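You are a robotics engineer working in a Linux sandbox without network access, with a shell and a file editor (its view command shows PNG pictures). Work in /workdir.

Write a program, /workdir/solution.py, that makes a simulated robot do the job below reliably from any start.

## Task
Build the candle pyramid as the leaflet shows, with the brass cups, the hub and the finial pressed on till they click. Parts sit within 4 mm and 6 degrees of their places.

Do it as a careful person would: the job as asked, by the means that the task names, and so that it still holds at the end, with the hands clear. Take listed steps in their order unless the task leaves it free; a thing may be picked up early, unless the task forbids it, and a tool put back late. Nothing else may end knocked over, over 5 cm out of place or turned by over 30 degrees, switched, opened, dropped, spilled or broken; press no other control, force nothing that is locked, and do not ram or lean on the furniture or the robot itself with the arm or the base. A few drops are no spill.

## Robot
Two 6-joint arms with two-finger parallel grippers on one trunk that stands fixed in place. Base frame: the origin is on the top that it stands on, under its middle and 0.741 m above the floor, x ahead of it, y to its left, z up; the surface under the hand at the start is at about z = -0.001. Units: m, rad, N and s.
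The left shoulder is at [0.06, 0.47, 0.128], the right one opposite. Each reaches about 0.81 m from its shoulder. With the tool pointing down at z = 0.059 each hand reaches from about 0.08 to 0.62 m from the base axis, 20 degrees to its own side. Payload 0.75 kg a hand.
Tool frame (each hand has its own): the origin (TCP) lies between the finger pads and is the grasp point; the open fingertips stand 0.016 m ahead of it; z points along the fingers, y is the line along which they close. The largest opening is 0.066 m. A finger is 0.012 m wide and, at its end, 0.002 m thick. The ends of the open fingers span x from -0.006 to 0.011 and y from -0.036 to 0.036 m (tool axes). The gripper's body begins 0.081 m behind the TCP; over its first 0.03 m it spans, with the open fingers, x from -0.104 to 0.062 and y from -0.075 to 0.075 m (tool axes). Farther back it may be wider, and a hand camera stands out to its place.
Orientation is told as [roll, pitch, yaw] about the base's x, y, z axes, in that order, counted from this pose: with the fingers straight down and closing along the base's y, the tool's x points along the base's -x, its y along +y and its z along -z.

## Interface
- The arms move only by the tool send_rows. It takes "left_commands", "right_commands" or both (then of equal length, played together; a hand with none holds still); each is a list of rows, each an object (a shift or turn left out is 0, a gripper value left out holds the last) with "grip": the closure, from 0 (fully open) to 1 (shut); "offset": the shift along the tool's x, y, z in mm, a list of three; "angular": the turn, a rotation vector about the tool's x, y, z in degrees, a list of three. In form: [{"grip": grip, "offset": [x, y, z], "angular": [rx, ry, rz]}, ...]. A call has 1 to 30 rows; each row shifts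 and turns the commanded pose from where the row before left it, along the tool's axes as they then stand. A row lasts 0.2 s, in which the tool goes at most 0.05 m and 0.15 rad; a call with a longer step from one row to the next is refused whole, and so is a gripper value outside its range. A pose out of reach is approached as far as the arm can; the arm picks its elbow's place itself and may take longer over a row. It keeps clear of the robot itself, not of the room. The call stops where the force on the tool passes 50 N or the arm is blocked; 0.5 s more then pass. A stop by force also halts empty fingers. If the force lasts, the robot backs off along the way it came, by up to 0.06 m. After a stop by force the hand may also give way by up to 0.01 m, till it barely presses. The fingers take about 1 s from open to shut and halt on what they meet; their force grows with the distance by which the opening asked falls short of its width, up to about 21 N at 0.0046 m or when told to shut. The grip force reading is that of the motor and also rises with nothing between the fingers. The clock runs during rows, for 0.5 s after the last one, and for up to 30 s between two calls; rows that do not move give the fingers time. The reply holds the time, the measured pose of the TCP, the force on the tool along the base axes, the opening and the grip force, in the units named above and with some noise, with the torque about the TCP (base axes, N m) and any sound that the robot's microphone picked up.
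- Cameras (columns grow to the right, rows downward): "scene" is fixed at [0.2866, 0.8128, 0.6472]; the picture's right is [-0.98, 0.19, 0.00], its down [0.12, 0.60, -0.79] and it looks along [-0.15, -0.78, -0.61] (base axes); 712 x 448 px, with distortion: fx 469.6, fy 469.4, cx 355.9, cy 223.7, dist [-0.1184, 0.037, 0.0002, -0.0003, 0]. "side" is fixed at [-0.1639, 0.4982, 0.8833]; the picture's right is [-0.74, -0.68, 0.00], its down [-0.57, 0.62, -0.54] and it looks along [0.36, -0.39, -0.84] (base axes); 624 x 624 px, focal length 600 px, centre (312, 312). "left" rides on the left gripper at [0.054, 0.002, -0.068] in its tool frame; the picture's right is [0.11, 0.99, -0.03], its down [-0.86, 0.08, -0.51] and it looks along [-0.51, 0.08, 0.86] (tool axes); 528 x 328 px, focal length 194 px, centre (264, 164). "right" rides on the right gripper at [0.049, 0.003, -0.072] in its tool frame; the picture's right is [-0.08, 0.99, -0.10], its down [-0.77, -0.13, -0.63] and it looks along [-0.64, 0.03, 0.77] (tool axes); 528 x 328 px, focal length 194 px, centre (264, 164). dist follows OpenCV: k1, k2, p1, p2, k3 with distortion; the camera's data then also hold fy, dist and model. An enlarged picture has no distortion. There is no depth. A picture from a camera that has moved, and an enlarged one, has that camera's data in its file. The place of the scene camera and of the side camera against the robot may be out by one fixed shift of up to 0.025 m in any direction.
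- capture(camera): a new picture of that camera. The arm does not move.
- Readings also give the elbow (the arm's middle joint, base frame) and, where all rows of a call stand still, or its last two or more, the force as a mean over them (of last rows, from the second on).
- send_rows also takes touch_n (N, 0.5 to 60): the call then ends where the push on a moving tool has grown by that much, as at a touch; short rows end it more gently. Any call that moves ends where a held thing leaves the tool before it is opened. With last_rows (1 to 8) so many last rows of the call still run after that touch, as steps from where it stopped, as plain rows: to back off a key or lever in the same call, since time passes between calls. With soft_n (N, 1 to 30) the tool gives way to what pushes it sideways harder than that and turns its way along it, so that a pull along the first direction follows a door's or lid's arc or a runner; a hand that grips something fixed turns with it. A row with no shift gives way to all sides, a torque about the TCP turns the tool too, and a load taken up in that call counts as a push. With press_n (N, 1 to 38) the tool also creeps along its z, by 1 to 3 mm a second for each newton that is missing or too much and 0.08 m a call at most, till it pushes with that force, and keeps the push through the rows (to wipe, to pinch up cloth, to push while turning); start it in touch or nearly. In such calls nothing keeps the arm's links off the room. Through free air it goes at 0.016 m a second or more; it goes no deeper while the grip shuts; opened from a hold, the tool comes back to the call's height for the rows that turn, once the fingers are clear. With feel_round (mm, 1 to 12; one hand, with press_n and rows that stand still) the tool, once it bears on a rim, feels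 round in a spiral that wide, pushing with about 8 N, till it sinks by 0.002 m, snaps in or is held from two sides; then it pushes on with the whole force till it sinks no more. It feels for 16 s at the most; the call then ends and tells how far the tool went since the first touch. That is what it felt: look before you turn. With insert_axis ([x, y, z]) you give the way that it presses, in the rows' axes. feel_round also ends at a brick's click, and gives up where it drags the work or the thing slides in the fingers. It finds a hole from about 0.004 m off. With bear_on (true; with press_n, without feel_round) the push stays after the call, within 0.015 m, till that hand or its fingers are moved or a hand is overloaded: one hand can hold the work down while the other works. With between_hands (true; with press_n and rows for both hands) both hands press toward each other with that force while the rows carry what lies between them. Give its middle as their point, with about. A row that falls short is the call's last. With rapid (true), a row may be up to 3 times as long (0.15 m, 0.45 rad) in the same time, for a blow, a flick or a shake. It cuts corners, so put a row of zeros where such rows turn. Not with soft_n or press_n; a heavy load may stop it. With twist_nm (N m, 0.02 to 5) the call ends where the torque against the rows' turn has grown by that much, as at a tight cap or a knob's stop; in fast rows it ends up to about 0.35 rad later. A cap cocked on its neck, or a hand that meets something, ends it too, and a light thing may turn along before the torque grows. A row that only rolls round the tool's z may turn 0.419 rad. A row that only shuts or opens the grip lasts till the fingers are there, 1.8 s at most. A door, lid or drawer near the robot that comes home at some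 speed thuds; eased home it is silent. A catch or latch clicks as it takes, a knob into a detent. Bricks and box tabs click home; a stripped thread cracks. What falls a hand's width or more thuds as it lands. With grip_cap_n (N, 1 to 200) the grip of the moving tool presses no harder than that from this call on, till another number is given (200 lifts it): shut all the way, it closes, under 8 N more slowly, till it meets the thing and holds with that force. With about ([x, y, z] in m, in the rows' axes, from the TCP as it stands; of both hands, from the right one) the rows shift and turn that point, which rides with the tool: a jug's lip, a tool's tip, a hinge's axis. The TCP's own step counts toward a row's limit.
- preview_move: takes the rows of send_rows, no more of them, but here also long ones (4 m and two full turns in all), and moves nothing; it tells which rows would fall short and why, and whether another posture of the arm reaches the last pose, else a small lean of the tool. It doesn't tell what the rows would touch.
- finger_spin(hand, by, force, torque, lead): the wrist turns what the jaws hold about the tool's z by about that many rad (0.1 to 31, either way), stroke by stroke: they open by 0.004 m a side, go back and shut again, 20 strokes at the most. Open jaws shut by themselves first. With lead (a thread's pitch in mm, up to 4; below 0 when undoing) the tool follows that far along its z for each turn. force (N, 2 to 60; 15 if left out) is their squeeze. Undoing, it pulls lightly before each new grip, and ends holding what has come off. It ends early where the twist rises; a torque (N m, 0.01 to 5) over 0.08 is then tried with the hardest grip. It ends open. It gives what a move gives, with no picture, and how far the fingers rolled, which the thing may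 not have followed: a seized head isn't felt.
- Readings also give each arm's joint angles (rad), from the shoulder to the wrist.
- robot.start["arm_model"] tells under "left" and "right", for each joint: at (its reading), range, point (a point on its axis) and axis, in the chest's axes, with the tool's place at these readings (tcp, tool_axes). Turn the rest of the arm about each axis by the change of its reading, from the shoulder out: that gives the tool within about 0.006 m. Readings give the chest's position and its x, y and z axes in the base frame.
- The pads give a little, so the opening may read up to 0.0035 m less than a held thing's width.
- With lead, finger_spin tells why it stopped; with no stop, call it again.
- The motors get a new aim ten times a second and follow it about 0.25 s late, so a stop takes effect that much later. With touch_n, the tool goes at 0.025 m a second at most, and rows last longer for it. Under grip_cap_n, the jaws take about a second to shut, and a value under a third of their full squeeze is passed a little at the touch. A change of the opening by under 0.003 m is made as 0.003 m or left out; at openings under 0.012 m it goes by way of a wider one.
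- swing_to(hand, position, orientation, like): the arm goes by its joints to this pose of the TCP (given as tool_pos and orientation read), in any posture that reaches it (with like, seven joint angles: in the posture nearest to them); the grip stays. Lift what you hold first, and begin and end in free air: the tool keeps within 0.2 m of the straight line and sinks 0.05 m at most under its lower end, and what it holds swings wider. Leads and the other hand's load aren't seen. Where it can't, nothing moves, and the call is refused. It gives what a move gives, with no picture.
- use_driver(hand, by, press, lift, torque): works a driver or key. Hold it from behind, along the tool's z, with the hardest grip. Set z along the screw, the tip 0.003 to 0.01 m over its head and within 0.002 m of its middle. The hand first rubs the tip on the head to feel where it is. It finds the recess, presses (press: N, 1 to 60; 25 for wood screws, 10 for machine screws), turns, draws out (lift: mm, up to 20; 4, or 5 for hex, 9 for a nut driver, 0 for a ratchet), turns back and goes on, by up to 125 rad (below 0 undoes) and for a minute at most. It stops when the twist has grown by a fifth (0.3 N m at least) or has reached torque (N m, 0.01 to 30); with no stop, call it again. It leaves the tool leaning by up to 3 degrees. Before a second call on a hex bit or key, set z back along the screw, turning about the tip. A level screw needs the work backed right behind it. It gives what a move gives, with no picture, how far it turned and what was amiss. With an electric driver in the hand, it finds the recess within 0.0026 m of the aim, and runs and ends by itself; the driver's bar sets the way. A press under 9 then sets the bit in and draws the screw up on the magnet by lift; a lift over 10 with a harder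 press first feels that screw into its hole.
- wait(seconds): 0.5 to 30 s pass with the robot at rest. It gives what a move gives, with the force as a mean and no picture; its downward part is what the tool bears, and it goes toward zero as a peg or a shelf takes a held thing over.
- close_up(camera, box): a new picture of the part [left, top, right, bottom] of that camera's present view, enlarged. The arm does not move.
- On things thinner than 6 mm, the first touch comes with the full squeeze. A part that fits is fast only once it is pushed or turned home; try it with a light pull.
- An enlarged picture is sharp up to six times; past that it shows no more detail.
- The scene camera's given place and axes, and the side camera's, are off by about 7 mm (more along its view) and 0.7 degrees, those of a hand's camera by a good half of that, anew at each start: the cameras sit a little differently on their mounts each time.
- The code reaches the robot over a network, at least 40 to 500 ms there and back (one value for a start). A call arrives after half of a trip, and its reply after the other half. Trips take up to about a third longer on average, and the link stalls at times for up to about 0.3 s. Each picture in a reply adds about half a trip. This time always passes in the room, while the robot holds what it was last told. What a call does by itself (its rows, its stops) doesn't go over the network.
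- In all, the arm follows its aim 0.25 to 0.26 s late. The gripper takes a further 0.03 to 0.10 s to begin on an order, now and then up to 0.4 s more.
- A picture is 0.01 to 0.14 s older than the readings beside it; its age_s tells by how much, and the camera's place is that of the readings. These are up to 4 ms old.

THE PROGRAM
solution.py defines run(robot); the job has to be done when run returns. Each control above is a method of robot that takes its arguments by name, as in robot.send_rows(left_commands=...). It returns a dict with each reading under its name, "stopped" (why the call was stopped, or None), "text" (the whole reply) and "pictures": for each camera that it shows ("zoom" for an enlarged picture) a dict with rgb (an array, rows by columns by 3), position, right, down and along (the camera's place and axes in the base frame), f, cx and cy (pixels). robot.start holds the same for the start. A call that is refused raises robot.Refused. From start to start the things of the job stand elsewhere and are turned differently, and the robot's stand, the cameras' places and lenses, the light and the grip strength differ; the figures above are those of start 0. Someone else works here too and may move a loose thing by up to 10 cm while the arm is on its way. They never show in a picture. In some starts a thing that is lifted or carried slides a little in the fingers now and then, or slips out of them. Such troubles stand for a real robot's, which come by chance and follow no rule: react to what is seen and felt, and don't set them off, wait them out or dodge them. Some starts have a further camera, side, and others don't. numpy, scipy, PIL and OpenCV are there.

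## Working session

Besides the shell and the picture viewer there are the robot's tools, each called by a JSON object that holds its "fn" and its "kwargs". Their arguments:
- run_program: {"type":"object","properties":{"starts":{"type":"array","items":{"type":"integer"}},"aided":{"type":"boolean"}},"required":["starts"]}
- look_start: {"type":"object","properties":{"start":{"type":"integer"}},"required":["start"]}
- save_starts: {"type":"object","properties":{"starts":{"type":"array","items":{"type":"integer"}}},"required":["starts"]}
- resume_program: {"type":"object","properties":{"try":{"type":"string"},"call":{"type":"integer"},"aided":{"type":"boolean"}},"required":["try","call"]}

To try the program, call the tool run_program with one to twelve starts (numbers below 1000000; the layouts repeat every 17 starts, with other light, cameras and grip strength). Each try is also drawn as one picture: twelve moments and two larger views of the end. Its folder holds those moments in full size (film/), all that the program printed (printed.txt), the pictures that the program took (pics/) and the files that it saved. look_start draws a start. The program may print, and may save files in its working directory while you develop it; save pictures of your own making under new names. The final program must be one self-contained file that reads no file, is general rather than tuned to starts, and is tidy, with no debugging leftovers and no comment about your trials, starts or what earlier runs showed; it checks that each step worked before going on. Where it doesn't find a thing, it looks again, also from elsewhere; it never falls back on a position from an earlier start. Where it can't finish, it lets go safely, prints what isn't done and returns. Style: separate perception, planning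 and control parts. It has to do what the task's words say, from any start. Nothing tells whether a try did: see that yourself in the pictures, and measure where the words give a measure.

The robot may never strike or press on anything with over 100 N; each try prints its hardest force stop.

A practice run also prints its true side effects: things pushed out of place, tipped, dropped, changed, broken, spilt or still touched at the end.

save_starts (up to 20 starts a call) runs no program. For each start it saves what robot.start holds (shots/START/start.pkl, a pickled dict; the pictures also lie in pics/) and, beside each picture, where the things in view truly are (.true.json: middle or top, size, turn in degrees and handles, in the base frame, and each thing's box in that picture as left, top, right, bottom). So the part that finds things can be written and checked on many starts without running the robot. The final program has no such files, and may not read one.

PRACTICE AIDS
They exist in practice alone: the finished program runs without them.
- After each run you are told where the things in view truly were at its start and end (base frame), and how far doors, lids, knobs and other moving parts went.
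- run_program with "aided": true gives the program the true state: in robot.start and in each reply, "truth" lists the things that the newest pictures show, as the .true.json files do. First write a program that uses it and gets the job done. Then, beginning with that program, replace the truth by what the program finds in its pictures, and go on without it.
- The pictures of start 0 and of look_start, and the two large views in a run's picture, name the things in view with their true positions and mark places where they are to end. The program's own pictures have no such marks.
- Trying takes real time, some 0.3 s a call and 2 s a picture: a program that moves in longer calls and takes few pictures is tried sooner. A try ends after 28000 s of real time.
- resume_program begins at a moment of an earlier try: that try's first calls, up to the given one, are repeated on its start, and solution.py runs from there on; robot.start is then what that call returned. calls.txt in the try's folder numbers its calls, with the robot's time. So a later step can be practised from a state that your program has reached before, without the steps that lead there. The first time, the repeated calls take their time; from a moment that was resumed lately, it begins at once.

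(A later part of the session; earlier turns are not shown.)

```bash
cd /workdir && cat src/i_control.py src/j_job.py
```

```text
# ======================================================================================
# Control. The joints are soft and have friction, so each aim leads its joint by a little.
# ======================================================================================

FRICTION_LEAD = np.outer([-1, 0, 1], [4.7, 9, 7, 1.6, 1, 5]) * 1e-3
JOINT_GIVE = np.array([4, 3.6, 3.8, 12, 11, 15]) * 1e-6
JOINT_TEAMS = ([], [3, 4], [3, 4, 5], [1, 3, 4], [1, 3, 4, 5], [1, 2, 3, 4, 5], [0, 1, 2, 3, 4, 5])
TOLERANCE = np.array([0.35, 0.35, 1.2, 0.9 * DEG, 0.9 * DEG, 0.9 * DEG])
READING_SIGNS = {"left": np.array([-1, 1, 1, -1, 1, -1]), "right": np.ones(6)}


class Setback(Exception):
    """A step did not go as planned; it may be tried again."""


def sag(joints):
    """How far the arm's own weight turns each joint past its aim."""
    angles = joints[1], joints[1] + joints[2], joints[3], joints[4]
    (upper, lower, roll, bend), (co_upper, co_lower, co_roll, co_bend) = np.sin(angles), np.cos(angles)
    elbow = 11.2 * lower + 2.2 * (lower * co_bend + co_lower * co_roll * bend)
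    return 1e-3 * np.array([0, elbow + 19 * upper + 3.3 * co_upper, elbow, -9 * lower * roll * bend,
                            7.5 * (co_lower * bend + lower * co_roll * co_bend), 0])


class Arm:
    def __init__(self, robot, scene, chain):
        self.robot, self.scene, self.chain, self.side = robot, scene, chain, chain.side
        self.command, self.in_step = read_tool(robot.start, self.side), False
        self.lead, self.push, self.clicks = FRICTION_LEAD.copy(), np.zeros(6), 0

    @property
    def load(self):
        return next((thing for thing in self.scene.things if thing.parent is self.chain), None)

    def take(self, reply):
        self.clicks += "click" in reply["text"]
        for chain in self.scene.chains:
            chain.read(reply)
        if reply["stopped"]:
            self.command, self.in_step = read_tool(reply, self.side), False
            raise Setback(reply["stopped"])

    def send(self, aims, gap=None):
        """Commands these joint angles, a row for each unless the step is too long for one."""
        rows, previous, self.push = [], joints_for(self.command), np.zeros(6)
        for aim in aims:
            step = twist_of(inverse(self.command) @ link_poses(aim)[-1])
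            parts = int(max(norm(step[:3]) / 45, norm(step[3:]) / 0.135)) + 1
            for pose in link_poses(np.linspace(previous, aim, parts + 1)[1:])[-1]:
                step = twist_of(inverse(self.command) @ pose)
                offset, angular = step[:3].round(1), (step[3:] / DEG).round(2)
                self.command = self.command @ nudge(np.r_[offset, angular * DEG])
                rows.append({"offset": offset.tolist(), "angular": angular.tolist()})
            previous = aim
        if gap is not None:
            rows[0]["grip"] = float(np.clip(1 - gap / FULL_GAP, 0, 1))
        for first in range(0, len(rows), 30):
            self.take(self.robot.send_rows(**{f"{self.side}_commands": rows[first:first + 30]}))

    def set_gap(self, gap):
        self.send([joints_for(self.command)] * 3, gap)

    def get_in_step(self):
        """Rows add up from the last command; naming that pose outright makes sure what it is."""
        aim = self.chain.joints - sag(self.chain.joints)
        self.command, self.in_step = link_poses(aim)[-1], True
        self.take(self.robot.swing_to(
            hand=self.side, position=((self.command[:3, 3] + shoulder_of(self.side)) / 1000).tolist(),
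            orientation=Rotation.from_matrix((self.command @ FINGERS_DOWN)[:3, :3]).as_euler("xyz").tolist(),
            like=np.insert(aim * READING_SIGNS[self.side], 2, 0).tolist()))

    def aim_for(self, joints, way):
        return joints - sag(joints) + self.lead[way + 1, range(6)]

    def follow(self, path, pace):
        """Moves through these joint angles, easing in and out, by up to `pace` millimetres a row."""
        path = np.array(path)
        if not np.isfinite(path).all():
            raise Setback("a pose is out of reach")
        if not self.in_step:
            self.get_in_step()
        marks = np.r_[0, np.cumsum(travel(path[:-1], path[1:]))]
        stations = [0.0]
        while stations[-1] < marks[-1]:
            stations.append(stations[-1] + min(pace, 4 + 0.7 * stations[-1], 1.5 + 0.35 * (marks[-1] - stations[-1])))
        joints = np.array([np.interp(stations, marks, angles) for angles in path.T]).T
        ways = np.round(np.clip(np.diff(joints, axis=0) / 4e-4, -1, 1)).astype(int)
        self.send([self.aim_for(*step) for step in zip(joints[1:], ways)])

    def go(self, goal, pace=40):
        """Travels to these joint angles round all that is known; tells whether there was a way."""
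        if travel(self.chain.joints, goal) < 1:
            return True
        path = Space(self.scene, self.chain).route(goal)
        if path is None:
            return False
        self.lead = (self.lead + FRICTION_LEAD) / 2
        self.follow(path, pace)
        if norm((self.chain.pose() - self.chain.tool(goal))[:3, 3]) > 12:
            self.in_step = False
            raise Setback(f"the {self.side} arm fell short of its goal")
        return True

    def slide(self, tool, pace):
        """Moves the tool in a straight line."""
        start = self.chain.pose()
        twist = twist_of(inverse(start) @ tool)
        shares = np.linspace(0, 1, int(norm(twist[:3]) / 5) + 2)
        self.follow(self.chain.solve(np.array([start @ nudge(share * twist) for share in shares])), pace)

    def miss(self, tool, point):
        """How far this point of the hand is from where that tool pose puts it, and the turn that is left."""
        pose = self.chain.pose()
        return np.r_[apply(tool, point) - apply(pose, point), twist_of(tool @ inverse(pose))[3:]]

    def edge(self, tool, point, force=None):
        """A small move toward this pose that spares the big joints if it can. Tells whether one was needed.

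        With a force, the hand may be in touch, and pushes straight down that much harder at the point.
        """
        joints, miss = self.chain.joints, self.miss(tool, point) / TOLERANCE
        screws = self.chain.screws(joints, apply(self.chain.pose(), point))
        for team in JOINT_TEAMS:
            step = np.zeros(6)
            step[team] = np.linalg.lstsq(screws[:, team] / TOLERANCE[:, None], miss, rcond=None)[0]
            if norm(screws @ step / TOLERANCE - miss) < (0.85 if team else 1):
                break
        if not team and force is None:
            return False
        way, aim = np.sign(step).astype(int), joints_for(self.command) - self.push
        aim[team] = self.aim_for(joints + step, way)[team]
        self.bear(aim, point, force or 0)
        if force is None:
            self.lead[way[team] + 1, team] += 0.8 * np.clip(joints + step - self.chain.joints, -0.004, 0.004)[team]
        return True

    def bear(self, aim, point, force):
        """Aims past these joint angles by as much as the joints give under this downward force."""
        push = -force * JOINT_GIVE * self.chain.screws(aim, apply(self.chain.tool(aim), point))[2] / self.chain.size
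        if not in_range(aim + push, slack=0.04):
            raise Setback("a pose is out of reach")
        self.send(np.linspace(joints_for(self.command), aim + push, 3)[[1, 2, 2]])
        self.push = push

    def settle(self, tool, point):
        for _ in range(10):
            if not self.edge(tool, point):
                return

    def sink(self, tool, point, limit):
        """Lowers the hand to this pose, or till it bears with `limit` newtons. Tells how high above it ends."""
        force, height = 0.0, -self.miss(tool, point)[2]
        while force <= limit and height > 0.5:
            self.edge(rise(height - 2.5) @ tool, point, force)
            before, height = height, -self.miss(tool, point)[2]
            force = force + 1.5 if before - height < 0.8 else max(0.0, force - 1.5)
        return height

    def press(self, point, forces):
        """Pushes down with each force in turn, till something clicks, and lets up. Tells whether it clicked."""
        aim, clicks = joints_for(self.command) - self.push, self.clicks
        for force in forces:
            if self.clicks == clicks:
                self.bear(aim, point, force)
        self.bear(self.chain.joints - sag(self.chain.joints), point, 0)
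        return self.clicks > clicks

    def draw(self, point, height):
        """Raises the hand by short steps, keeping this point of it on the vertical."""
        start = self.chain.pose()
        for level in np.arange(3, height, 4):
            self.edge(rise(level) @ start, point, 0)

    def photograph(self, points=None):
        """A picture from the hand's camera: all of its view, or the part round these points."""
        if points is None:
            data = self.robot.capture(camera=self.side)["pictures"][self.side]
        else:
            view = View(self.chain, self.scene.posture(), self.chain.lens)
            pixels = np.clip(view.project(points), 0, view.size)
            half = view.size * np.clip(((np.ptp(pixels, axis=0) + 24) / view.size).max(), 1 / 6, 1) / 2
            middle = np.clip((pixels.min(0) + pixels.max(0)) / 2, half, view.size - half)
            frame = [int(round(edge)) for edge in (*(middle - half), *(middle + half))]
            data = self.robot.close_up(camera=self.side, box=frame)["pictures"]["zoom"]
        self.chain.joints = joints_for(read_camera(data, self.side) @ inverse(self.chain.bracket))
        return Picture(self.chain, self.scene.posture(), data)


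# ======================================================================================
# The job: looking round.
# ======================================================================================

OVERVIEW = ((130, 300, 130, 75), (150, 200, 130, 60), (260, 320, 140, 55), (400, 330, 130, 75), (410, 220, 130, 60),
            (280, 200, 130, 75), (540, 30, 230, 45))


def area_round(thing, half):
    return thing.centre()[:2] + np.array([[-half], [half]])


class Lookout:
    """Moves the cameras about to calibrate the arms and to find things."""

    def __init__(self, robot):
        self.scene = Scene(robot.start)
        self.arms = [Arm(robot, self.scene, chain) for chain in self.scene.chains]
        self.base = None

    def other(self, arm):
        return self.arms[arm is self.arms[0]]

    def go(self, arm, goals, pace=40):
        """Goes to the first of these joint angles to which there is a way, if need be after parking the other arm."""
        for _ in range(2):
            if any(arm.go(goal, pace) for goal in goals[:4]):
                return
            self.other(arm).go(parked(self.other(arm).chain))
        raise Setback(f"the {arm.side} arm finds no free way")

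    def face(self, arm, points, distance, elevation, unlike=(), without=()):
        """Brings the arm's camera to where it has a clear view of the points."""
        eyes = [picture.pose()[:3, 3] for picture in unlike]
        self.go(arm, clear_views(Space(self.scene, arm.chain), points, self.scene.bodies(*without), self.scene.posture(),
                                 distance, elevation, eyes))
        if arm.chain.gap < FULL_GAP - 5 and not arm.load:
            arm.set_gap(FULL_GAP)

    def overlook(self, arm, place, half, elevation, unlike=()):
        """A picture of the square of this half width round a place on the table."""
        points = lattice(*(middle + np.linspace(-half, half, 5) for middle in place), [20])
        self.face(arm, points, 300, elevation, unlike, self.scene.things)
        return arm.photograph(points)

    def find_base(self):
        pictures = []
        for arm in self.arms * 3:
            pictures.append(self.overlook(arm, (320, 0), 200, 75, pictures))
            for pose in self.scene.finds(BASE, pictures[-1:], WORK_AREA, 1):
                close = arm.photograph(apply(pose, BASE.shape.skin))
                fits = [fit(BASE.shape, pose @ spin, doubt(3, 2), [close], []) for spin in spins(8)[:4]]
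                pose, matches = max(fits, key=lambda result: quality(result[1]))
                level = shift(*pose[:2, 3], 0) @ turn_z(math.atan2(pose[1, 0], pose[0, 0]))
                self.base = self.scene.add(BASE, level, doubt(np.array([50, 50, 0.05]), np.array([0.02, 0.02, 20])))
                self.scene.belief.learn([sighting_of(self.base, match) for match in matches])
                return arm
            self.go(arm, [parked(arm.chain)])
        raise Setback("the base is not to be seen")

    def calibrate(self):
        for arm in sorted(self.arms, key=lambda arm: -abs(arm.chain.pose()[1, 3])):
            self.go(arm, [parked(arm.chain)])
        first = self.find_base()
        for arm in (first, self.other(first)):
            good = 0
            for _ in range(20):
                self.go(arm, calibration_views(self.scene, arm.chain, self.base))
                margin = 1.5 if good < 3 else 1.1
                picture = arm.photograph(apply(self.base.pose(), margin * BASE.shape.skin))
                good += self.scene.observe(self.base, [picture]) > GOOD_MATCH
                if good == 11:
                    break
            else:
                raise Setback(f"the {arm.side} arm could not be calibrated")
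            self.go(arm, [parked(arm.chain)])

    def overview(self):
        pictures = []
        for arm in self.arms:
            for x, y, half, elevation in OVERVIEW:
                pictures.append(self.overlook(arm, (x, y * SIDES[arm.side]), half, elevation, pictures[-2:]))
            arm.chain.gain = balance([picture.raw for picture in pictures[-len(OVERVIEW):]])
            self.go(arm, [parked(arm.chain)])
        return pictures

    def survey(self):
        """Finds all things; those that are easiest to tell come first, so that they explain their pixels."""
        kinds = (leaflet_kind(self.scene.chains[0].size), CANDLE_TRAY, VANE_TRAY,
                 TURNTABLE, VANE, HUB, BEAM, PILLAR, CANDLE, FINIAL, CUP)
        for _ in range(3):
            pictures = self.overview()
            for kind in kinds:
                if missing := kind.count - len(self.scene.of(kind)):
                    for pose in self.scene.finds(kind, pictures, WORK_AREA, missing):
                        self.scene.add(kind, pose, level_doubt(kind, pose, 2, 3))
            if all(len(self.scene.of(kind)) == kind.count for kind in kinds):
                self.scene.surveyed = True
                return
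        raise Setback("not all parts are to be seen")

    def nearest(self, thing):
        """The free arm that is nearest to the thing."""
        return min(self.arms, key=lambda arm: (bool(arm.load), norm(arm.chain.shoulder()[:3, 3] - thing.centre())))

    def close_looks(self, arm, thing, count=2):
        points, pictures = scattered(thing.skin(), 40), []
        for _ in range(count):
            self.face(arm, points, 110 + thing.kind.shape.radius, 45, pictures, [thing])
            pictures.append(arm.photograph(points))
        return pictures

    def find_again(self, thing, pictures, area):
        for pose in self.scene.finds(thing.kind, pictures, area, 1, thing):
            thing.put(None, pose, level_doubt(thing.kind, pose, 2, 3))
            thing.lost = False
            return True
        return False

    def inspect(self, thing):
        """Measures where a thing is. If it is not where it was, searches ever more widely."""
        for half in (130, 220, None, 130, None, 0):
            if not thing.lost:
                thing.stir(1.5, 2)
                pictures = self.close_looks(self.nearest(thing), thing)
                if self.scene.observe(thing, pictures) > SURE_MATCH:
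                    return
                if self.find_again(thing, pictures, area_round(thing, 40)) and self.scene.observe(thing, pictures) > GOOD_MATCH:
                    return
            thing.lost, pictures = True, []
            if half is None:
                self.find_again(thing, self.overview(), WORK_AREA)
            elif half:
                for _ in range(3):
                    pictures.append(self.overlook(self.nearest(thing), thing.centre()[:2], half, 65, pictures))
                self.find_again(thing, pictures, area_round(thing, half))
        raise Setback(f"the {thing.kind.name} is not to be seen")
```

```bash
cd /workdir && cat src/k_build.py dev/tail.py dev/tail2.py dev/new.py dev/pl.py dev/sv.py dev/t2.py dev/t3.py
```

```text
# ======================================================================================
# The job: building.
# ======================================================================================

TRIES_PER_PART = 8
PRESS_FORCES = range(8, 41, 4)


def slip_doubt(thing, share):
    """How a held part may sit differently in the fingers: it slides along the pads and pivots between them."""
    pads = inverse(thing.value) @ shift(*PINCH_POINT)
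    return doubt(share * np.array([2, 0.5, 3]), share * np.array([1.5, 5, 1.5]), pads)


def round_mouth(pose, depth, kind):
    """Points round the place where a part meets its seat."""
    reach = min(kind.shape.extent[1], 12) + 3
    length = kind.shape.extent[0] if kind is BEAM else reach
    return apply(pose, lattice(np.linspace(-length, length, 3), (-reach, 0, reach), depth + np.array([1, 6, 12])))


class Builder:
    def __init__(self, robot):
        self.lookout = Lookout(robot)
        self.scene, self.arms = self.lookout.scene, self.lookout.arms

    def build(self):
        self.lookout.calibrate()
        self.lookout.survey()
        for step in STEPS:
            while free_seats(self.scene, step):
                self.persist(self.add_part, step)

    def persist(self, action, *arguments):
        for tries_left in reversed(range(TRIES_PER_PART)):
            try:
                return action(*arguments)
            except Setback as setback:
                if not tries_left:
                    raise
                print(f"Trying again, as {setback}.")
                self.recover()

    def recover(self):
        """Gives up for lost what is no longer in the fingers."""
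        for arm in self.arms:
            if arm.load and not self.holds(arm):
                part = arm.load
                part.put(None, part.pose(), doubt(5, 10))
                part.lost = True

    def holds(self, arm):
        return -4.5 < arm.chain.gap - arm.load.pinch.width / arm.chain.size < 2.5 and arm.chain.gap > 2

    def goals(self, step):
        """The free seats; of those that would be in each other's way, the farthest."""
        seats = free_seats(self.scene, step)
        if step.kind is not VANE:
            seats = [max(seats, key=lambda seat: norm((seat.pose() - self.arms[0].chain.shoulder())[:2, 3]))]
        return [seat.stop() for seat in seats]

    def plan(self, part, step):
        move = plan_move(self.scene, part, self.goals(step))
        if move is None:
            raise Setback(f"there is no way to bring the {part.kind.name} to its place")
        return self.arms[self.scene.chains.index(move.chain)], move

    def add_part(self, step):
        loose = [part for part in self.scene.of(step.kind) if not part.seat]
        part = max(loose, key=lambda part: (part.parent is not None, part.lost))
        for _ in range(5):
            if part.parent not in self.scene.chains:
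                self.lookout.inspect(part)
                self.pick(part, *self.plan(part, step))
            arm, move = self.plan(part, step)
            if move.stop.seat:
                return self.fit_in(part, arm, move.stop.seat, move.spin)
            self.set_down(part, arm, move.stop.pose @ move.spin)
        raise Setback(f"the {part.kind.name} does not get nearer to its place")

    def pick(self, part, arm, move):
        self.lookout.go(arm, [arm.chain.solve(rise(HOVER) @ part.pose() @ move.hold)])
        arm.set_gap(open_gap(arm.chain, move.pinch))
        if self.scene.observe(part, [arm.photograph(part.skin())]) < GOOD_MATCH:
            raise Setback(f"the {part.kind.name} is not under the fingers")
        tool = part.pose() @ move.hold
        arm.settle(rise(HOVER) @ tool, PINCH_POINT)
        arm.slide(rise(2) @ tool, 5)
        arm.settle(tool, PINCH_POINT)
        arm.set_gap(0)
        part.put(arm.chain, part.pose(), doubt(0.1, 0.1))
        part.pinch = move.pinch
        if not self.holds(arm):
            self.release(part, arm)
            raise Setback(f"the fingers missed the {part.kind.name}")
        arm.draw(part.value[:3, 3], 16)
        arm.slide(rise(HOVER) @ tool, 5)
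        self.check_hold(part, arm, 1)

    def check_hold(self, part, arm, share):
        """Measures how the part sits in the fingers, and gives the picture."""
        if not self.holds(arm):
            raise Setback(f"the {part.kind.name} has left the fingers")
        picture = arm.photograph(np.vstack([part.skin(), part.skin() - 20 * UP]))
        for share in (share, 3):
            part.loosen(slip_doubt(part, share))
            if self.scene.observe(part, [picture]) > GOOD_MATCH:
                break
        return picture

    def release(self, part, arm):
        part.put(None, part.pose(), level_doubt(part.kind, part.pose(), 2, 5))
        arm.set_gap(open_gap(arm.chain, part.pinch))
        arm.slide(rise(HOVER) @ arm.chain.pose(), 5)

    def set_down(self, part, arm, pose):
        tool, point = pose @ inverse(part.value), apply(part.value, part.kind.shape.centre)
        self.lookout.go(arm, [arm.chain.solve(rise(HOVER) @ tool)], 25)
        self.check_hold(part, arm, 0.5)
        tool = pose @ inverse(part.value)
        arm.slide(rise(5) @ tool, 5)
        arm.sink(tool, point, 2)
        self.release(part, arm)

    def watch(self, part, arm, seat):
        """Measures the hovering part and its seat from three sides, and leaves the other arm looking on."""
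        onlooker, guides = self.lookout.other(arm), seat.guides(self.scene)
        pictures = [self.check_hold(part, arm, 0.5)]
        mouth = round_mouth(*seat.gates(self.scene)[0], part.kind)
        for elevation in (40, 25):
            self.lookout.face(onlooker, mouth, 110 + part.kind.shape.radius, elevation, pictures)
            pictures.append(onlooker.photograph(np.vstack([mouth - 25 * UP, part.skin()])))
        for thing in (*guides, part):
            if self.scene.observe(thing, pictures[thing is part:]) < GOOD_MATCH:
                raise Setback(f"the {thing.kind.name} is not where it should be")

    def enter(self, part, arm, seat, spin, gate):
        """Lines the part up over a mouth or tip and starts it in. Tells whether it went."""
        def tool_at(height):
            pose, depth = seat.gates(self.scene)[gate]
            return pose @ rise(depth + height) @ spin @ inverse(part.value)

        def tip():
            return (part.value @ inverse(spin))[:3, 3]

        arm.slide(tool_at(5), 4)
        arm.settle(tool_at(4), tip())
        picture = self.lookout.other(arm).photograph(round_mouth(*seat.gates(self.scene)[gate], part.kind))
        part.loosen(slip_doubt(part, 0.1))
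        for thing in (part, *seat.guides(self.scene)):
            self.scene.observe(thing, [picture])
        arm.settle(tool_at(3), tip())
        return arm.sink(tool_at(-5), tip(), 6) < 2

    def fit_in(self, part, arm, seat, spin):
        hover = seat.pose() @ rise(seat.stop().lift) @ spin
        self.lookout.go(arm, [arm.chain.solve(hover @ inverse(part.value))], 25)
        self.lookout.base.stir((1, 1, 0), (0, 0, 0.3))
        if seat.host.kind is HUB:
            seat.host.loosen(doubt(0.5, np.array([0.5, 0.5, 10])))
        self.watch(part, arm, seat)
        for gate in range(len(seat.gates(self.scene))):
            if not self.enter(part, arm, seat, spin, gate):
                arm.slide(hover @ inverse(part.value), 4)
                raise Setback(f"the {part.kind.name} did not go in")
        tool, tip = seat.gates(self.scene)[-1][0] @ spin @ inverse(part.value), (part.value @ inverse(spin))[:3, 3]
        arm.sink(rise(-6) @ tool, tip, 4)
        arm.press(tip, PRESS_FORCES if part.kind.clicks else ())
        self.release(part, arm)
        self.confirm(part, seat)

    def confirm(self, part, seat):
        part.put(seat.host, seat.pose(), doubt(np.array([1, 1, 3]), 2))
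        self.scene.observe(part, [arm.photograph(part.skin()) for arm in self.arms])
        part.seat = seat


def run(robot):
    Builder(robot).build()


# ---------------- development logging (not part of the final program) ----------------
import pickle as _pk, time as _time, traceback as _tb, io as _io, zlib as _zl
np.set_printoptions(precision=2, suppress=True, linewidth=200)
_G = globals()
class _P(_pk.Pickler):
    names = None
    def persistent_id(s, o):
        if _P.names is None: _P.names = {id(v): k for k, v in _G.items() if not k.startswith('_') and isinstance(v, (type, Kind, Shape))}; _P.names.update({id(v): 'STEPS[%d]' % i for i, v in enumerate(STEPS)})
        if id(o) in _P.names: return _P.names[id(o)]
        if isinstance(o, _Log): return '_robot'
        if isinstance(o, Kind): return '_leaflet:%r' % float(o.shape.extent[1] / 210)
        if isinstance(o, np.ndarray) and o.dtype == np.uint8 and o.ndim == 3: return '_blank'
class _U(_pk.Unpickler):
    def persistent_load(s, n):
        if n == '_blank': return np.zeros((328, 528, 3), 'u1')
        if n.startswith('_leaflet') and n not in _G: _G[n] = leaflet_kind(float(n[9:]))
        return STEPS[int(n[6])] if n.startswith('STEPS[') else _G.get(n)
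def _dumps(o):
    f = _io.BytesIO(); _P(f).dump(o); return _zl.compress(f.getvalue(), 1)
def _loads(b): return _U(_io.BytesIO(_zl.decompress(b))).load()
Picture.__getstate__ = lambda s: {k: v for k, v in s.__dict__.items() if k not in ('raw', 'image', 'edge_maps', 'ridge_maps')}
_LIGHT = [False]
Belief.__getstate__ = lambda s: {} if _LIGHT[0] else s.__dict__
class _Log:
    def __init__(s, robot):
        s.r = robot; s.start = robot.start; s.Refused = robot.Refused; s.f = open('log.pkl', 'wb'); s.n = 0; s.put('start', {}, robot.start)
    def put(s, n, k, r):
        r = dict(r); r['pictures'] = {c: {a: b for a, b in p.items() if a != 'rgb'} for c, p in r.get('pictures', {}).items()}
        _pk.dump((s.n, n, k, r), s.f); s.f.flush()
    def note(s, tag, o, light=True):
        _LIGHT[0] = light; _pk.dump((s.n, 'note', tag, _dumps(o)), s.f); s.f.flush(); _LIGHT[0] = False
    def __getattr__(s, n):
        def f(**k):
            s.n += 1; r = getattr(s.r, n)(**k); s.put(n, k, r)
            if r['stopped']: print('   STOP', s.n, r['stopped'][:130])
            for key in r:
                if 'sound' in key or 'heard' in key or 'micro' in key: print('   SOUND', s.n, key, r[key])
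            return r
        return f
def _wrap(cls, name):
    def deco(g):
        if hasattr(cls, name):
            f = getattr(cls, name); setattr(cls, name, lambda *a, **k: g(f, *a, **k))
    return deco
def _hooks():
    @_wrap(Arm, 'photograph')
    def _(f, s, *a, **k):
        p = f(s, *a, **k); p.n = _robot.n; return p
    @_wrap(Scene, 'observe')
    def _(f, s, thing, pictures, *a, **k):
        before = thing.pose(); J = thing.jacobian_in(pictures[0])
        _robot.note('observe', (s, thing, pictures, J @ s.belief.covariance @ J.T))
        q = f(s, thing, pictures, *a, **k); after = thing.pose()
        _robot.note('observed', (s, thing, pictures, q))
        print('   see %s %s q=%.2f moved %s tilt %.1f turn %.1f' % (thing.kind.name, [p.n for p in pictures], q, (after - before)[:3, 3].round(1),
              angle_between(after[:3, 2], UP) / DEG, norm(twist_of(inverse(before) @ after)[3:]) / DEG))
        return q
    @_wrap(Scene, 'finds')
    def _(f, s, kind, pictures, *a, **k):
        r = f(s, kind, pictures, *a, **k); _robot.note('finds', (s, kind, pictures, a, k, r))
        print('   finds', kind.name, _robot.n, [(*apply(p, kind.shape.centre).round().astype(int).tolist(), round(angle_between(p[:3, 2], UP) / DEG)) for p in r]); return r
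    @_wrap(Lookout, 'overview')
    def _(f, s, *a, **k):
        r = f(s, *a, **k); _robot.note('overview', (s, r), False); return r
    @_wrap(Lookout, 'survey')
    def _(f, s):
        f(s); _robot.note('survey', s, False)
    @_wrap(Lookout, 'calibrate')
    def _(f, s):
        f(s); print(' k', 1 / s.arms[0].chain.size, 'base', s.base.pose()[:3, 3] / s.arms[0].chain.size, twist_of(s.base.pose())[5] / DEG)
        for c in s.scene.chains: print(' ', c.side, twist_of(c.mount.value) * np.repeat([1, 57.3], 3), c.offsets.value * 1000, twist_of(inverse(c.bracket) @ c.camera.value) * np.repeat([1, 57.3], 3))
    if '_more_hooks' in _G: _more_hooks()
_run = run
import builtins as _bi
def _to_file():
    f = open('debug.txt', 'w')
    def p(*a):
        _bi.print(*a, file=f, flush=True)
        if not str(a[0]).startswith(' '): _bi.print(*a)
    _G['print'] = p
def run(robot):
    global _robot
    _robot = _Log(robot); _hooks(); _to_file(); t = _time.process_time()
    try: (_G.get('_dev_run') or _run)(_robot)
    except Exception: print(" " + _tb.format_exc()); print("CRASH", _tb.format_exc()[-160:].strip())
    print('calls', _robot.n, 'cpu', round(_time.process_time() - t))

def _more_hooks():
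    def fz(a): return np.array(_last[0][a.side + '_contact_force'])
    _last = [None]
    @_wrap(Arm, 'take')
    def _(f, s, r):
        _last[0] = r
        if 'click' in r['text'] or 'thud' in r['text']: print('   TEXT', _robot.n, [l for l in r['text'].splitlines() if 'click' in l or 'thud' in l])
        return f(s, r)
    @_wrap(Arm, 'edge')
    def _(f, s, tool, point, force=None):
        m0 = s.miss(tool, point); q0 = s.chain.joints; c0 = joints_for(s.command)
        r = f(s, tool, point, force); m = s.miss(tool, point)
        if r: print('      edge', _robot.n, force, m0[:3].round(1), '->', m[:3].round(1), (m[3:] / DEG).round(1), 'cmd', ((joints_for(s.command) - c0) * 1e3).round().astype(int), 'did', ((s.chain.joints - q0) * 1e3).round().astype(int), 'F', fz(s).round().astype(int))
        return r
    @_wrap(Arm, 'sink')
    def _(f, s, tool, point, limit):
        r = f(s, tool, point, limit); print('    sink', _robot.n, 'left %.1f' % r, 'z %.1f' % apply(s.chain.pose(), point)[2]); return r
    @_wrap(Arm, 'bear')
    def _(f, s, aim, point, force):
        f(s, aim, point, force)
        if force >= 8: print('    bear', _robot.n, force, apply(s.chain.pose(), point).round(1), 'F', fz(s), 'gap %.1f' % s.chain.gap)
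    @_wrap(Arm, 'set_gap')
    def _(f, s, gap):
        f(s, gap)
        if gap < 60: print('    gap', _robot.n, s.side, round(gap, 1), '->', round(s.chain.gap, 1), 'nominal %.1f' % (s.chain.gap * s.chain.size))
    @_wrap(Builder, 'plan')
    def _(f, s, part, step):
        _robot.note('plan', (s, part, step), False)
        arm, m = f(s, part, step); a = part.pose() @ m.hold; b = m.stop.pose @ m.spin @ m.hold
        print(' PLAN', _robot.n, part.kind.name, arm.side, m.pinch[:2], 'lean %d/%d' % (angle_between(a[:3, 2], -UP) / DEG, angle_between(b[:3, 2], -UP) / DEG), 'seat' if m.stop.seat else 'lay-by', m.stop.pose[:3, 3].round())
        return arm, m
    @_wrap(Builder, 'confirm')
    def _(f, s, part, seat, *a):
        try: return f(s, part, seat, *a)
        finally: print(' DONE', _robot.n, part.kind.name, (twist_of(inverse(seat.pose()) @ part.pose()) * np.repeat([1, 57.3], 3)).round(1))
    @_wrap(Builder, 'add_part')
    def _(f, s, step):
        _robot.note('state', s, False); return f(s, step)
import glob,pickle,sys,os
sys.path.insert(0,'/workdir/dev')
for _f in sorted(glob.glob('/workdir/src/*.py'))+['/workdir/dev/tail.py']: exec(compile(open(_f).read(),_f,'exec'))
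from sheet import sheet
loads=_loads
class Run:
    def __init__(s,name):
        s.dir=glob.glob(f'/workdir/runs/{name}')[0];s.L=[];f=open(s.dir+'/log.pkl','rb')
        while True:
            try:s.L.append(pickle.load(f))
            except Exception:break
        F=sorted(glob.glob(s.dir+'/pics/*.png'),key=lambda x:int(x.split('/')[-1].split('_')[0]));N=[n for n,k,t,r in s.L if k in('capture','close_up')]
        s.files=dict(zip(N,F[len(F)-len(N):]))
    def notes(s,tag,lo=0,hi=1e9): return ((n,loads(r)) for n,k,t,r in s.L if k=='note' and t==tag and lo<=n<=hi)
    def fill(s,p):
        p.bgr=cv2.imread(s.files[p.n]);p.raw=cv2.GaussianBlur(np.float32(p.bgr[...,::-1]),(0,0),.7);p.bgr=np.uint8(np.clip(p.bgr*p.chain.gain[::-1],0,255));p.ridge_maps={};return p
def draw(p,items,screens=[],z=1,text=''):
    im=cv2.resize(p.bgr,None,fx=z,fy=z,interpolation=cv2.INTER_CUBIC if z>=1 else cv2.INTER_AREA)
    for o,shape,pose in items:
        O=Outline(p,shape,pose,[b for b in screens if b.owner is not o],4/z)
        for u,k in zip(O.pixels,O.sorts): cv2.circle(im,tuple(((u+.5)*z*16-8).astype(int)),11,[(255,255,0),(255,0,255),(0,255,255)][k],-1,cv2.LINE_AA,4)
    cv2.putText(im,f'{p.n} {text}',(3,14),0,.45,(0,255,255),1);return im
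def commands(R):
    C={h:read_tool(R.L[0][3],h) for h in SIDES}
    for n,k,t,r in R.L:
        if k=='swing_to':
            h=t['hand'];C[h]=read_tool({h+'_orientation':t['orientation'],h+'_tool_pos':t['position']},h)
        elif k=='send_rows':
            h=[x for x in t if 'commands' in x][0][:-9]
            for row in t[h+'_commands']: C[h]=C[h]@nudge(np.r_[row['offset'],np.array(row['angular'])*DEG])
            if r['stopped']: C[h]=read_tool(r,h)
        else: continue
        yield n,h,joints_for(C[h]),joints_for(read_tool(r,h)),r
from new import *
import time
for lay in sys.argv[1:]:
    L=loads(open(f'scenes/{lay}.pkl','rb').read());S=L.scene;t0=time.time()
    for t in S.things:t.lost=False;t.pinch=None
    o=[]
    for step in STEPS:
        o.append(step.kind.name.upper()[:4])
        for th in S.of(step.kind):
            for it in range(4):
                seats=free_seats(S,step)
                if step.kind is not VANE:seats=[max(seats,key=lambda s:norm((s.pose()-S.chains[0].shoulder())[:2,3]))]
                m=plan_move(S,th,[s.stop() for s in seats])
                if m is None:o.append('NONE');th.put(seats[0].host,seats[0].pose(),doubt(1,1));th.seat=seats[0];break
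                a=th.pose()@m.hold;b=m.stop.pose@m.spin@m.hold
                o.append('%s%d/%d%s'%(m.chain.side[0],angle_between(a[:3,2],-UP)/DEG+.5,angle_between(b[:3,2],-UP)/DEG+.5,'' if m.stop.seat else '>'))
                th.put(m.stop.seat and m.stop.seat.host,m.stop.pose,doubt(1,1));th.seat=m.stop.seat
                if th.seat:break
    print(lay,[int(norm((L.base.pose()-c.shoulder())[:2,3])/c.size) for c in S.chains],'%ds'%(time.time()-t0),*o)
from new import *
import new,time
def survey(name,verbose=True):
    R=Run(name);n,(L,P)=next(R.notes('overview'))
    S=L.scene
    for c in S.chains: c.gain=balance([cv2.imread(R.files[p.n])[...,::-1] for p in P if p.chain is c])
    for p in P:R.fill(p)
    return R,L,S,P
if __name__=='__main__':
  f=new.refined;sc={}
  def g(*a):
      r=f(*a);sc[r.pose.tobytes()]=r.score;return r
  new.refined=g
  for name in sys.argv[1:]:
    R,L,S,P=survey(name);t=time.time();o=[]
    for kind in (leaflet_kind(S.chains[0].size),CANDLE_TRAY,VANE_TRAY,TURNTABLE,VANE,HUB,BEAM,PILLAR,CANDLE,FINIAL,CUP):
        r=S.finds(kind,P,WORK_AREA,kind.count)
        for pose in r:S.add(kind,pose,level_doubt(kind,pose,2,3))
        o.append(kind.name[:6]+('' if len(r)==kind.count else ' MISSING')+' '+' '.join('%d/z%d/%d°'%(100*sc[p.tobytes()],apply(p, kind.shape.centre)[2],angle_between(p[:3, 2], UP) / DEG) if kind not in(VANE,CANDLE) else '%d'%(100*sc[p.tobytes()]) for p in r))
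    print(name,'%.0fs'%(time.time()-t),'; '.join(o))
    B=S.bodies();S.surveyed=True;open(f'/workdir/dev/scenes/{int(name[9:])%17}.pkl','wb').write(new._dumps(L))
    sheet([draw(p,B,B) for p in P],f'/workdir/view/sv_{name}.png',3,1)
from new import *
R=Run(sys.argv[1]);lo,hi=int(sys.argv[2]),int(sys.argv[3]);q0=None
for n,h,c,a,r in commands(R):
    if lo<=n<=hi:
        d=np.delete(r[h+'_joint angles'],2)*READING_SIGNS[h]
        if q0 is None:q0=d;print(r['text'],r.keys())
        Lk=np.array(link_poses(a));ax=Lk[range(6),:3,JOINT_AXES];J=np.hstack([np.cross(ax,Lk[5,:3,3]-Lk[:,:3,3])/1000,ax])
        tau=J@np.r_[r[h+'_contact_force'],r[h+'_torque']]
        f=lambda v,k=1:' '.join('%5.*f'%(k,x) for x in v)
        print(n,'%.1f'%r['t'],'cmd',f((c+sag(a)-q0)*1e3),'| read',f((d-q0)*1e3,0),'| tcp',f((link_poses(a)[-1]-link_poses(q0)[-1])[:3,3]),'| tau',f(tau[:3]),f(tau[3:],2))
from new import *
R=Run(sys.argv[1]);lo,hi=int(sys.argv[2]),int(sys.argv[3])
rows={n:t for n,k,t,r in R.L if k=='send_rows'}
for n,h,c,a,r in commands(R):
    if lo<=n<=hi:
        print(n,h,len(list(rows[n].values())[0]) if n in rows else 'swing',r['t'],'err',((a-c-sag(a))*1e3).round().astype(int),*[(np.array(r[s+'_tool_pos'])*1e3).round().astype(int) for s in SIDES],*[np.array(r[s+'_contact_force']).round().astype(int) for s in SIDES],r['stopped'] or '',[l[:200] for l in r['text'].splitlines() if not l.startswith(('left','right','t:','chest'))])
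```

```bash
cd /workdir && ls runs | tail -5 && grep -v edge runs/015_start24/debug.txt | tail -n +40 | cut -c1-150 | head -150
```

```text
014_start20
014_start21
014_start25
015_start22
015_start24
    gap 118 left 19.0 -> 18.6 nominal 18.7
   see turntable [119] q=0.77 moved [ 0.1 -0.   0.1] tilt 0.1 turn 0.1
    gap 141 left 0 -> 4.8 nominal 4.8
   see turntable [147] q=0.69 moved [1.1 0.3 0.7] tilt 0.5 turn 0.6
 PLAN 147 turntable left (0, 100) lean 0/0 seat [285.   7.  19.]
   see turntable [150] q=0.68 moved [-0.  -0.2 -0.6] tilt 0.3 turn 0.3
   see base [150, 152, 155] q=0.89 moved [ 0.1  0.1 -0. ] tilt 0.0 turn 0.0
   see turntable [152, 155] q=0.67 moved [0.1 0.2 0.1] tilt 0.2 turn 0.4
   see turntable [167] q=0.58 moved [ 0.5 -0.  -0.1] tilt 0.2 turn 0.3
   see base [167] q=0.93 moved [ 0. -0.  0.] tilt 0.0 turn 0.0
    sink 181 left 0.4 z 59.4
    sink 203 left 8.5 z 21.5
    gap 205 left 19.0 -> 18.9 nominal 19.0
   see turntable [207, 208] q=0.64 moved [-0.4  0.2  2.5] tilt 0.1 turn 0.1
 DONE 208 turntable [0.  0.5 2.5 0.1 0.1 0. ]
   see pillar [211, 213] q=0.83 moved [-0.4 -0.3  1.3] tilt 0.1 turn 0.4
 PLAN 213 pillar left (0, 122) lean 9/9 seat [260. -47.   4.]
    gap 216 left 28.9 -> 29.1 nominal 29.2
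   see pillar [217] q=0.85 moved [-0.  -0.  -0.1] tilt 0.2 turn 0.1
    gap 230 left 0 -> 14.7 nominal 14.7
   see pillar [236] q=0.82 moved [ 0.2  0.2 -0.1] tilt 1.1 turn 0.3
 PLAN 236 pillar left (0, 122) lean 9/10 seat [260. -47.   4.]
   see pillar [240] q=0.57 moved [ 0.1 -0.2 -0.1] tilt 0.2 turn 0.1
   see base [240, 242, 247] q=0.74 moved [-0.4  0.7  0. ] tilt 0.0 turn 0.0
   see pillar [242, 247] q=0.00 moved [0. 0. 0.] tilt 11.1 turn 0.0
Trying again, as the pillar is not where it should be.
 PLAN 247 pillar left (0, 122) lean 0/10 seat [259. -46.   4.]
   see pillar [250] q=0.56 moved [-0.2  0.1 -0. ] tilt 0.1 turn 0.0
   see base [250, 252, 255] q=0.78 moved [ 0.1 -0.1  0. ] tilt 0.0 turn 0.0
   see pillar [252, 255] q=0.77 moved [ 0.3  0.1 -0.2] tilt 0.2 turn 0.1
   see pillar [267] q=0.55 moved [-0.   0.1 -0.1] tilt 0.3 turn 0.0
   see base [267] q=0.74 moved [-0.  -0.1  0. ] tilt 0.0 turn 0.0
    sink 282 left -0.4 z 10.6
    sink 287 left 6.2 z 4.2
    gap 289 left 28.9 -> 28.5 nominal 28.6
   see pillar [291, 292] q=0.72 moved [ 0.2 -0.2  0.1] tilt 0.3 turn 0.3
 DONE 292 pillar [-0.1 -0.3  0.1 -0.3  0.  -0. ]
   see pillar [295, 297] q=0.85 moved [-0.   0.3  0.1] tilt 0.1 turn 0.2
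 PLAN 297 pillar left (0, 122) lean 0/0 seat [309.  62.   4.]
    gap 299 left 28.9 -> 28.5 nominal 28.6
   see pillar [300] q=0.67 moved [ 0.  -0.1  0. ] tilt 0.1 turn 0.0
    gap 322 left 0 -> 14.7 nominal 14.8
   see pillar [328] q=0.57 moved [ 0.3 -0.  -0.1] tilt 0.3 turn 0.1
 PLAN 328 pillar left (0, 122) lean 0/0 seat [309.  62.   4.]
   see pillar [330] q=0.60 moved [0.1 0.1 0. ] tilt 0.3 turn 0.0
   see base [330, 332, 336] q=0.86 moved [-0.3 -0.2  0. ] tilt 0.0 turn 0.0
   see pillar [332, 336] q=0.77 moved [-0.1 -0.  -0.1] tilt 0.3 turn 0.0
   see pillar [341] q=0.49 moved [ 0.  -0.4 -0.1] tilt 0.1 turn 0.2
   see base [341] q=0.76 moved [0. 0. 0.] tilt 0.0 turn 0.0
    sink 353 left 0.2 z 11.2
    sink 358 left 6.5 z 4.5
    gap 360 left 28.9 -> 28.5 nominal 28.6
   see pillar [362, 363] q=0.71 moved [0.1 0.1 0.4] tilt 0.1 turn 0.1
 DONE 363 pillar [ 0.2 -0.   0.4 -0.1  0.1 -0. ]
   see beam [365, 367] q=0.85 moved [-0.   0.1  0.4] tilt 8.0 turn 0.8
 PLAN 367 beam right (0, 8.5) lean 4/9 seat [284.   8. 131.]
    gap 370 right 34.9 -> 35.1 nominal 35.2
   see beam [371] q=0.90 moved [ 0.   0.  -0.1] tilt 8.0 turn 0.0
    gap 389 right 0 -> 21.3 nominal 21.4
   see beam [395] q=0.78 moved [ 0.1 -0.3  0.1] tilt 8.1 turn 0.2
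 PLAN 395 beam right (0, 8.5) lean 4/10 seat [284.   8. 131.]
   see beam [399] q=0.83 moved [ 0.   0.2 -0.2] tilt 0.1 turn 0.1
   see turntable [399, 402, 405] q=0.68 moved [ 0.8 -0.6 -0. ] tilt 0.1 turn 0.0
   see pillar [399, 402, 405] q=0.74 moved [-0.2  0.6  0.1] tilt 0.1 turn 0.2
   see pillar [399, 402, 405] q=0.77 moved [-0.4  0.2 -0.2] tilt 0.1 turn 0.2
   see beam [402, 405] q=0.87 moved [-0.2 -0.5  0.6] tilt 0.2 turn 0.2
   see beam [409] q=0.85 moved [-0.   0.1 -0.1] tilt 0.5 turn 0.2
   see turntable [409] q=0.73 moved [-0. -0. -0.] tilt 0.1 turn 0.0
   see pillar [409] q=0.82 moved [-0.1  0.1 -0.1] tilt 0.1 turn 0.0
   see pillar [409] q=0.82 moved [-0.  0. -0.] tilt 0.1 turn 0.0
    sink 419 left -0.8 z 160.5
   see beam [431] q=0.86 moved [-0.   0.1 -0.1] tilt 0.3 turn 0.1
   see turntable [431] q=0.67 moved [-0.   0.1  0. ] tilt 0.1 turn 0.0
   see pillar [431] q=0.82 moved [ 0.  -0.1  0. ] tilt 0.1 turn 0.0
   see pillar [431] q=0.83 moved [-0. -0. -0.] tilt 0.1 turn 0.0
    sink 448 left -1.4 z 136.6
    sink 455 left 6.2 z 131.2
    gap 457 right 34.9 -> 35.4 nominal 35.5
   see beam [459, 460] q=0.88 moved [-0.2  0.7  0. ] tilt 0.2 turn 0.2
 DONE 460 beam [ 0.5  0.4  0.   0.2  0.1 -0.1]
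   see cup [463, 465] q=0.92 moved [-0.3 -0.1  0.4] tilt 0.2 turn 1.8
 PLAN 465 cup left (0, 23) lean 0/0 lay-by [135. -65.   0.]
    gap 467 left 32.6 -> 32.7 nominal 32.8
   see cup [468] q=0.87 moved [-0.1 -0.1 -0.1] tilt 0.1 turn 0.1
    gap 490 left 0 -> 18.3 nominal 18.4
   see cup [496] q=0.82 moved [-0.4 -0.  -0. ] tilt 0.7 turn 0.4
 PLAN 496 cup left (0, 23) lean 0/0 lay-by [135. -65.   0.]
Trying again, as the left arm fell short of its goal.
 PLAN 499 cup left (0, 23) lean 1/0 lay-by [135. -65.   0.]
   see cup [502] q=0.82 moved [-0.  0. -0.] tilt 0.8 turn 0.1
    sink 506 left 6.1 z 19.6
    gap 507 left 32.6 -> 32.4 nominal 32.5
   see cup [510, 511] q=0.00 moved [0. 0. 0.] tilt 0.3 turn 0.0
   finds cup 511 []
Trying again, as the right arm fell short of its goal.
   finds cup 527 [(135, -66, 12, 2)]
   see cup [528, 529] q=0.69 moved [ 0.6  0.7 -0.3] tilt 0.2 turn 1.6
 PLAN 529 cup right (0, 23) lean 19/20 seat [312. -67.   7.]
    gap 533 right 32.6 -> 33.0 nominal 33.1
   see cup [534] q=0.83 moved [-0.3 -0.2 -0.3] tilt 0.2 turn 0.0
    gap 538 right 0 -> 18.3 nominal 18.4
   see cup [544] q=0.82 moved [0.1 0.2 0. ] tilt 0.2 turn 0.3
 PLAN 544 cup right (0, 23) lean 19/19 seat [313. -67.   7.]
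   see cup [547] q=0.74 moved [-0.  -0.1  0.1] tilt 0.4 turn 0.1
   see base [547, 549, 550] q=0.66 moved [-0.8  0.6  0. ] tilt 0.0 turn 0.1
   see cup [549, 550] q=0.00 moved [0. 0. 0.] tilt 0.3 turn 0.0
Trying again, as the cup is not where it should be.
 PLAN 550 cup right (0, 23) lean 19/19 seat [312. -67.   7.]
   see cup [552] q=0.74 moved [-0.   0.   0.1] tilt 0.4 turn 0.0
   see base [552, 553, 554] q=0.60 moved [ 0. -0.  0.] tilt 0.0 turn 0.0
   see cup [553, 554] q=0.00 moved [0. 0. 0.] tilt 0.4 turn 0.0
Trying again, as the cup is not where it should be.
 PLAN 554 cup right (0, 23) lean 19/19 seat [312. -67.   7.]
   see cup [556] q=0.74 moved [-0. -0.  0.] tilt 0.4 turn 0.0
   see base [556, 557, 558] q=0.63 moved [ 0.1 -0.   0. ] tilt 0.0 turn 0.0
   see cup [557, 558] q=0.00 moved [0. 0. 0.] tilt 0.4 turn 0.0
Trying again, as the cup is not where it should be.
 PLAN 558 cup right (0, 23) lean 19/19 seat [312. -67.   7.]
   see cup [560] q=0.76 moved [ 0. -0.  0.] tilt 0.5 turn 0.0
   see base [560, 561, 562] q=0.63 moved [ 0.1 -0.6  0. ] tilt 0.0 turn 0.0
   see cup [561, 562] q=0.00 moved [0. 0. 0.] tilt 0.5 turn 0.0
Trying again, as the cup is not where it should be.
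 PLAN 562 cup right (0, 23) lean 19/19 seat [312. -67.   7.]
   see cup [564] q=0.73 moved [ 0. -0.  0.] tilt 0.4 turn 0.0
   see base [564, 565, 566] q=0.63 moved [-0.2  0.6  0. ] tilt 0.0 turn 0.0
   see cup [565, 566] q=0.00 moved [0. 0. 0.] tilt 0.4 turn 0.0
Trying again, as the cup is not where it should be.
 PLAN 566 cup right (0, 23) lean 19/19 seat [312. -67.   7.]
   see cup [568] q=0.76 moved [-0.  0.  0.] tilt 0.4 turn 0.0
   see base [568, 569, 570] q=0.63 moved [ 0.3 -0.2  0. ] tilt 0.0 turn 0.0
   see cup [569, 570] q=0.00 moved [0. 0. 0.] tilt 0.4 turn 0.0
 Traceback (most recent call last):
  File "solution.py", line 1974, in run
    try: (_G.get('_dev_run') or _run)(_robot)
         ~~~~~~~~~~~~~~~~~~~~~~~~~~~~^^^^^^^^
  File "solution.py", line 1888, in run
    Builder(robot).build()
    ~~~~~~~~~~~~~~~~~~~~^^
  File "solution.py", line 1741, in build
    self.persist(self.add_part, step)
    ~~~~~~~~~~~~^^^^^^^^^^^^^^^^^^^^^
  File "solution.py", line 1746, in persist
    return action(*arguments)
  File "solution.py", line 1933, in <lambda>
    f = getattr(cls, name); setattr(cls, name, lambda *a, **k: g(f, *a, **k))
                                                               ~^^^^^^^^^^^^
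  File "solution.py", line 2015, in _
    _robot.note('state', s, False); return f(s, step)
                                           ~^^^^^^^^^
  File "solution.py", line 1786, in add_part
```

```bash
cd /workdir/dev && python t3.py 015_start24 490 525 | cut -c1-220
```

```text
490 left 3 1013.1 err [-8 -2 -7  3  0 39] [252 358  34] [283  17 180] [1 0 1] [-1 -2  0]  []
491 left 3 1014.3 err [-9  7 -8  3  7 34] [251 358  38] [283  17 180] [ 2 -1 -1] [ 0 -2  0]  []
492 left 3 1015.5 err [-8  5 -7 -3  3 31] [251 359  41] [283  17 180] [ 2 -1 -2] [-1 -1  0]  []
493 left 3 1016.8 err [-8 -7  3  5  5 39] [253 358  45] [283  17 180] [-1  1  0] [ 1 -1 -1]  []
494 left 3 1018.0 err [-9  9 -1  1  3 35] [253 357  50] [283  17 180] [ 0 -1 -2] [ 0 -1  0]  []
495 left 6 1019.9 err [-12   5   3   1   3  34] [252 357  63] [283  17 180] [ 0 -1 -2] [ 0  0 -1]  []
497 right 27 1026.6 err [  6   7 -11   0  -1  -6] [252 357  63] [ 263 -391  288] [-1 -1 -2] [2 1 2]  []
498 left 30 1033.3 err [-21 -28  28  -1   0   8] [240  55 151] [ 263 -391  288] [-2  4 -2] [2 2 2]  []
499 left 20 1037.9 err [-34 -41  34  -1 -13   8] [117 -64  57] [ 263 -391  288] [ 0 -1  2] [2 1 1]  []
500 left swing 1039.2 err [ 0  0 -1  0 -1  0] [117 -64  57] [ 263 -391  288] [ 0 -1 -1] [1 1 1]  []
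501 left 6 1041.0 err [ -8 -13  -1   5  -2   4] [135 -69  57] [ 263 -391  288] [-2  5  0] [1 2 2]  []
503 left 6 1043.1 err [ -6 -11 -11   3   8  -7] [135 -66  34] [ 263 -391  288] [-2  3  0] [2 2 2]  []
504 left 3 1044.3 err [ -5 -15  -6  -1  -2  -4] [137 -66  33] [ 263 -391  288] [ 0 -1  1] [2 2 1]  []
505 left 3 1045.6 err [ -5 -14  -6   2   5  -3] [136 -66  33] [ 263 -391  288] [0 2 0] [2 1 2]  []
506 left 3 1046.8 err [ -5 -18  -5  -3   1  -3] [136 -67  33] [ 263 -391  288] [0 0 1] [2 1 1]  []
507 left 3 1048.2 err [ -5 -17  -4   3  -3  -2] [137 -67  32] [ 263 -391  288] [ 0 -2  2] [1 2 2]  []
508 left 7 1050.3 err [ 0 16 -5 -1  7  0] [137 -68  57] [ 263 -391  288] [ 0 -1 -2] [2 1 2]  []
509 right 3 1053.0 err [ 6  6 -9 -2 -1 -4] [137 -68  57] [ 263 -391  287] [ 0 -1 -2] [2 0 1]  []
512 right 27 1060.5 err [ -6  -6   1  -3   3 -10] [137 -68  57] [ 278 -145  225] [ 0 -2 -1] [ 0 -2  0]  []
514 right 30 1067.5 err [-7  8 -9  4  2  3] [137 -68  57] [  26 -185  288] [ 0 -2 -1] [-1  2  1]  []
516 right 30 1074.5 err [-5 -7  2  3  4  4] [137 -68  57] [ -3 -89 400] [ 1 -1 -2] [ 2 -2 -3]  []
517 right 30 1078.9 err [  -5 -144 -376  -65  201 -225] [137 -68  57] [-71 -43 401] [ 1 -2 -2] [ 1 -2 -2]  []
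518 right swing 1080.0 err [ 1  0  0 -1  2  1] [137 -68  57] [-71 -44 401] [ 0 -2 -1] [ 2 -3 -4]  []
519 right 30 1086.7 err [ 4 -7 -5 -5  0 -4] [137 -68  57] [173 -92 344] [ 0 -1 -1] [1 1 2]  []
520 right 17 1090.7 err [  2 -18  -4  -1   0   1] [137 -68  57] [ 269 -148  289] [ 0 -2 -1] [0 0 1]  []
522 right 30 1097.7 err [ -5 -16  -6   1   2  -6] [137 -68  57] [ -99 -139  269] [ 0 -1 -2] [0 1 1]  []
523 right 5 1099.3 err [ -5 -13  -8   0   1  -5] [137 -68  57] [-103 -133  250] [ 0 -2 -2] [0 0 1]  []
525 right 30 1106.4 err [-3  3 -5 -1 -1 -8] [137 -68  57] [ 166 -217  280] [ 0 -2 -2] [1 1 2]  []
```

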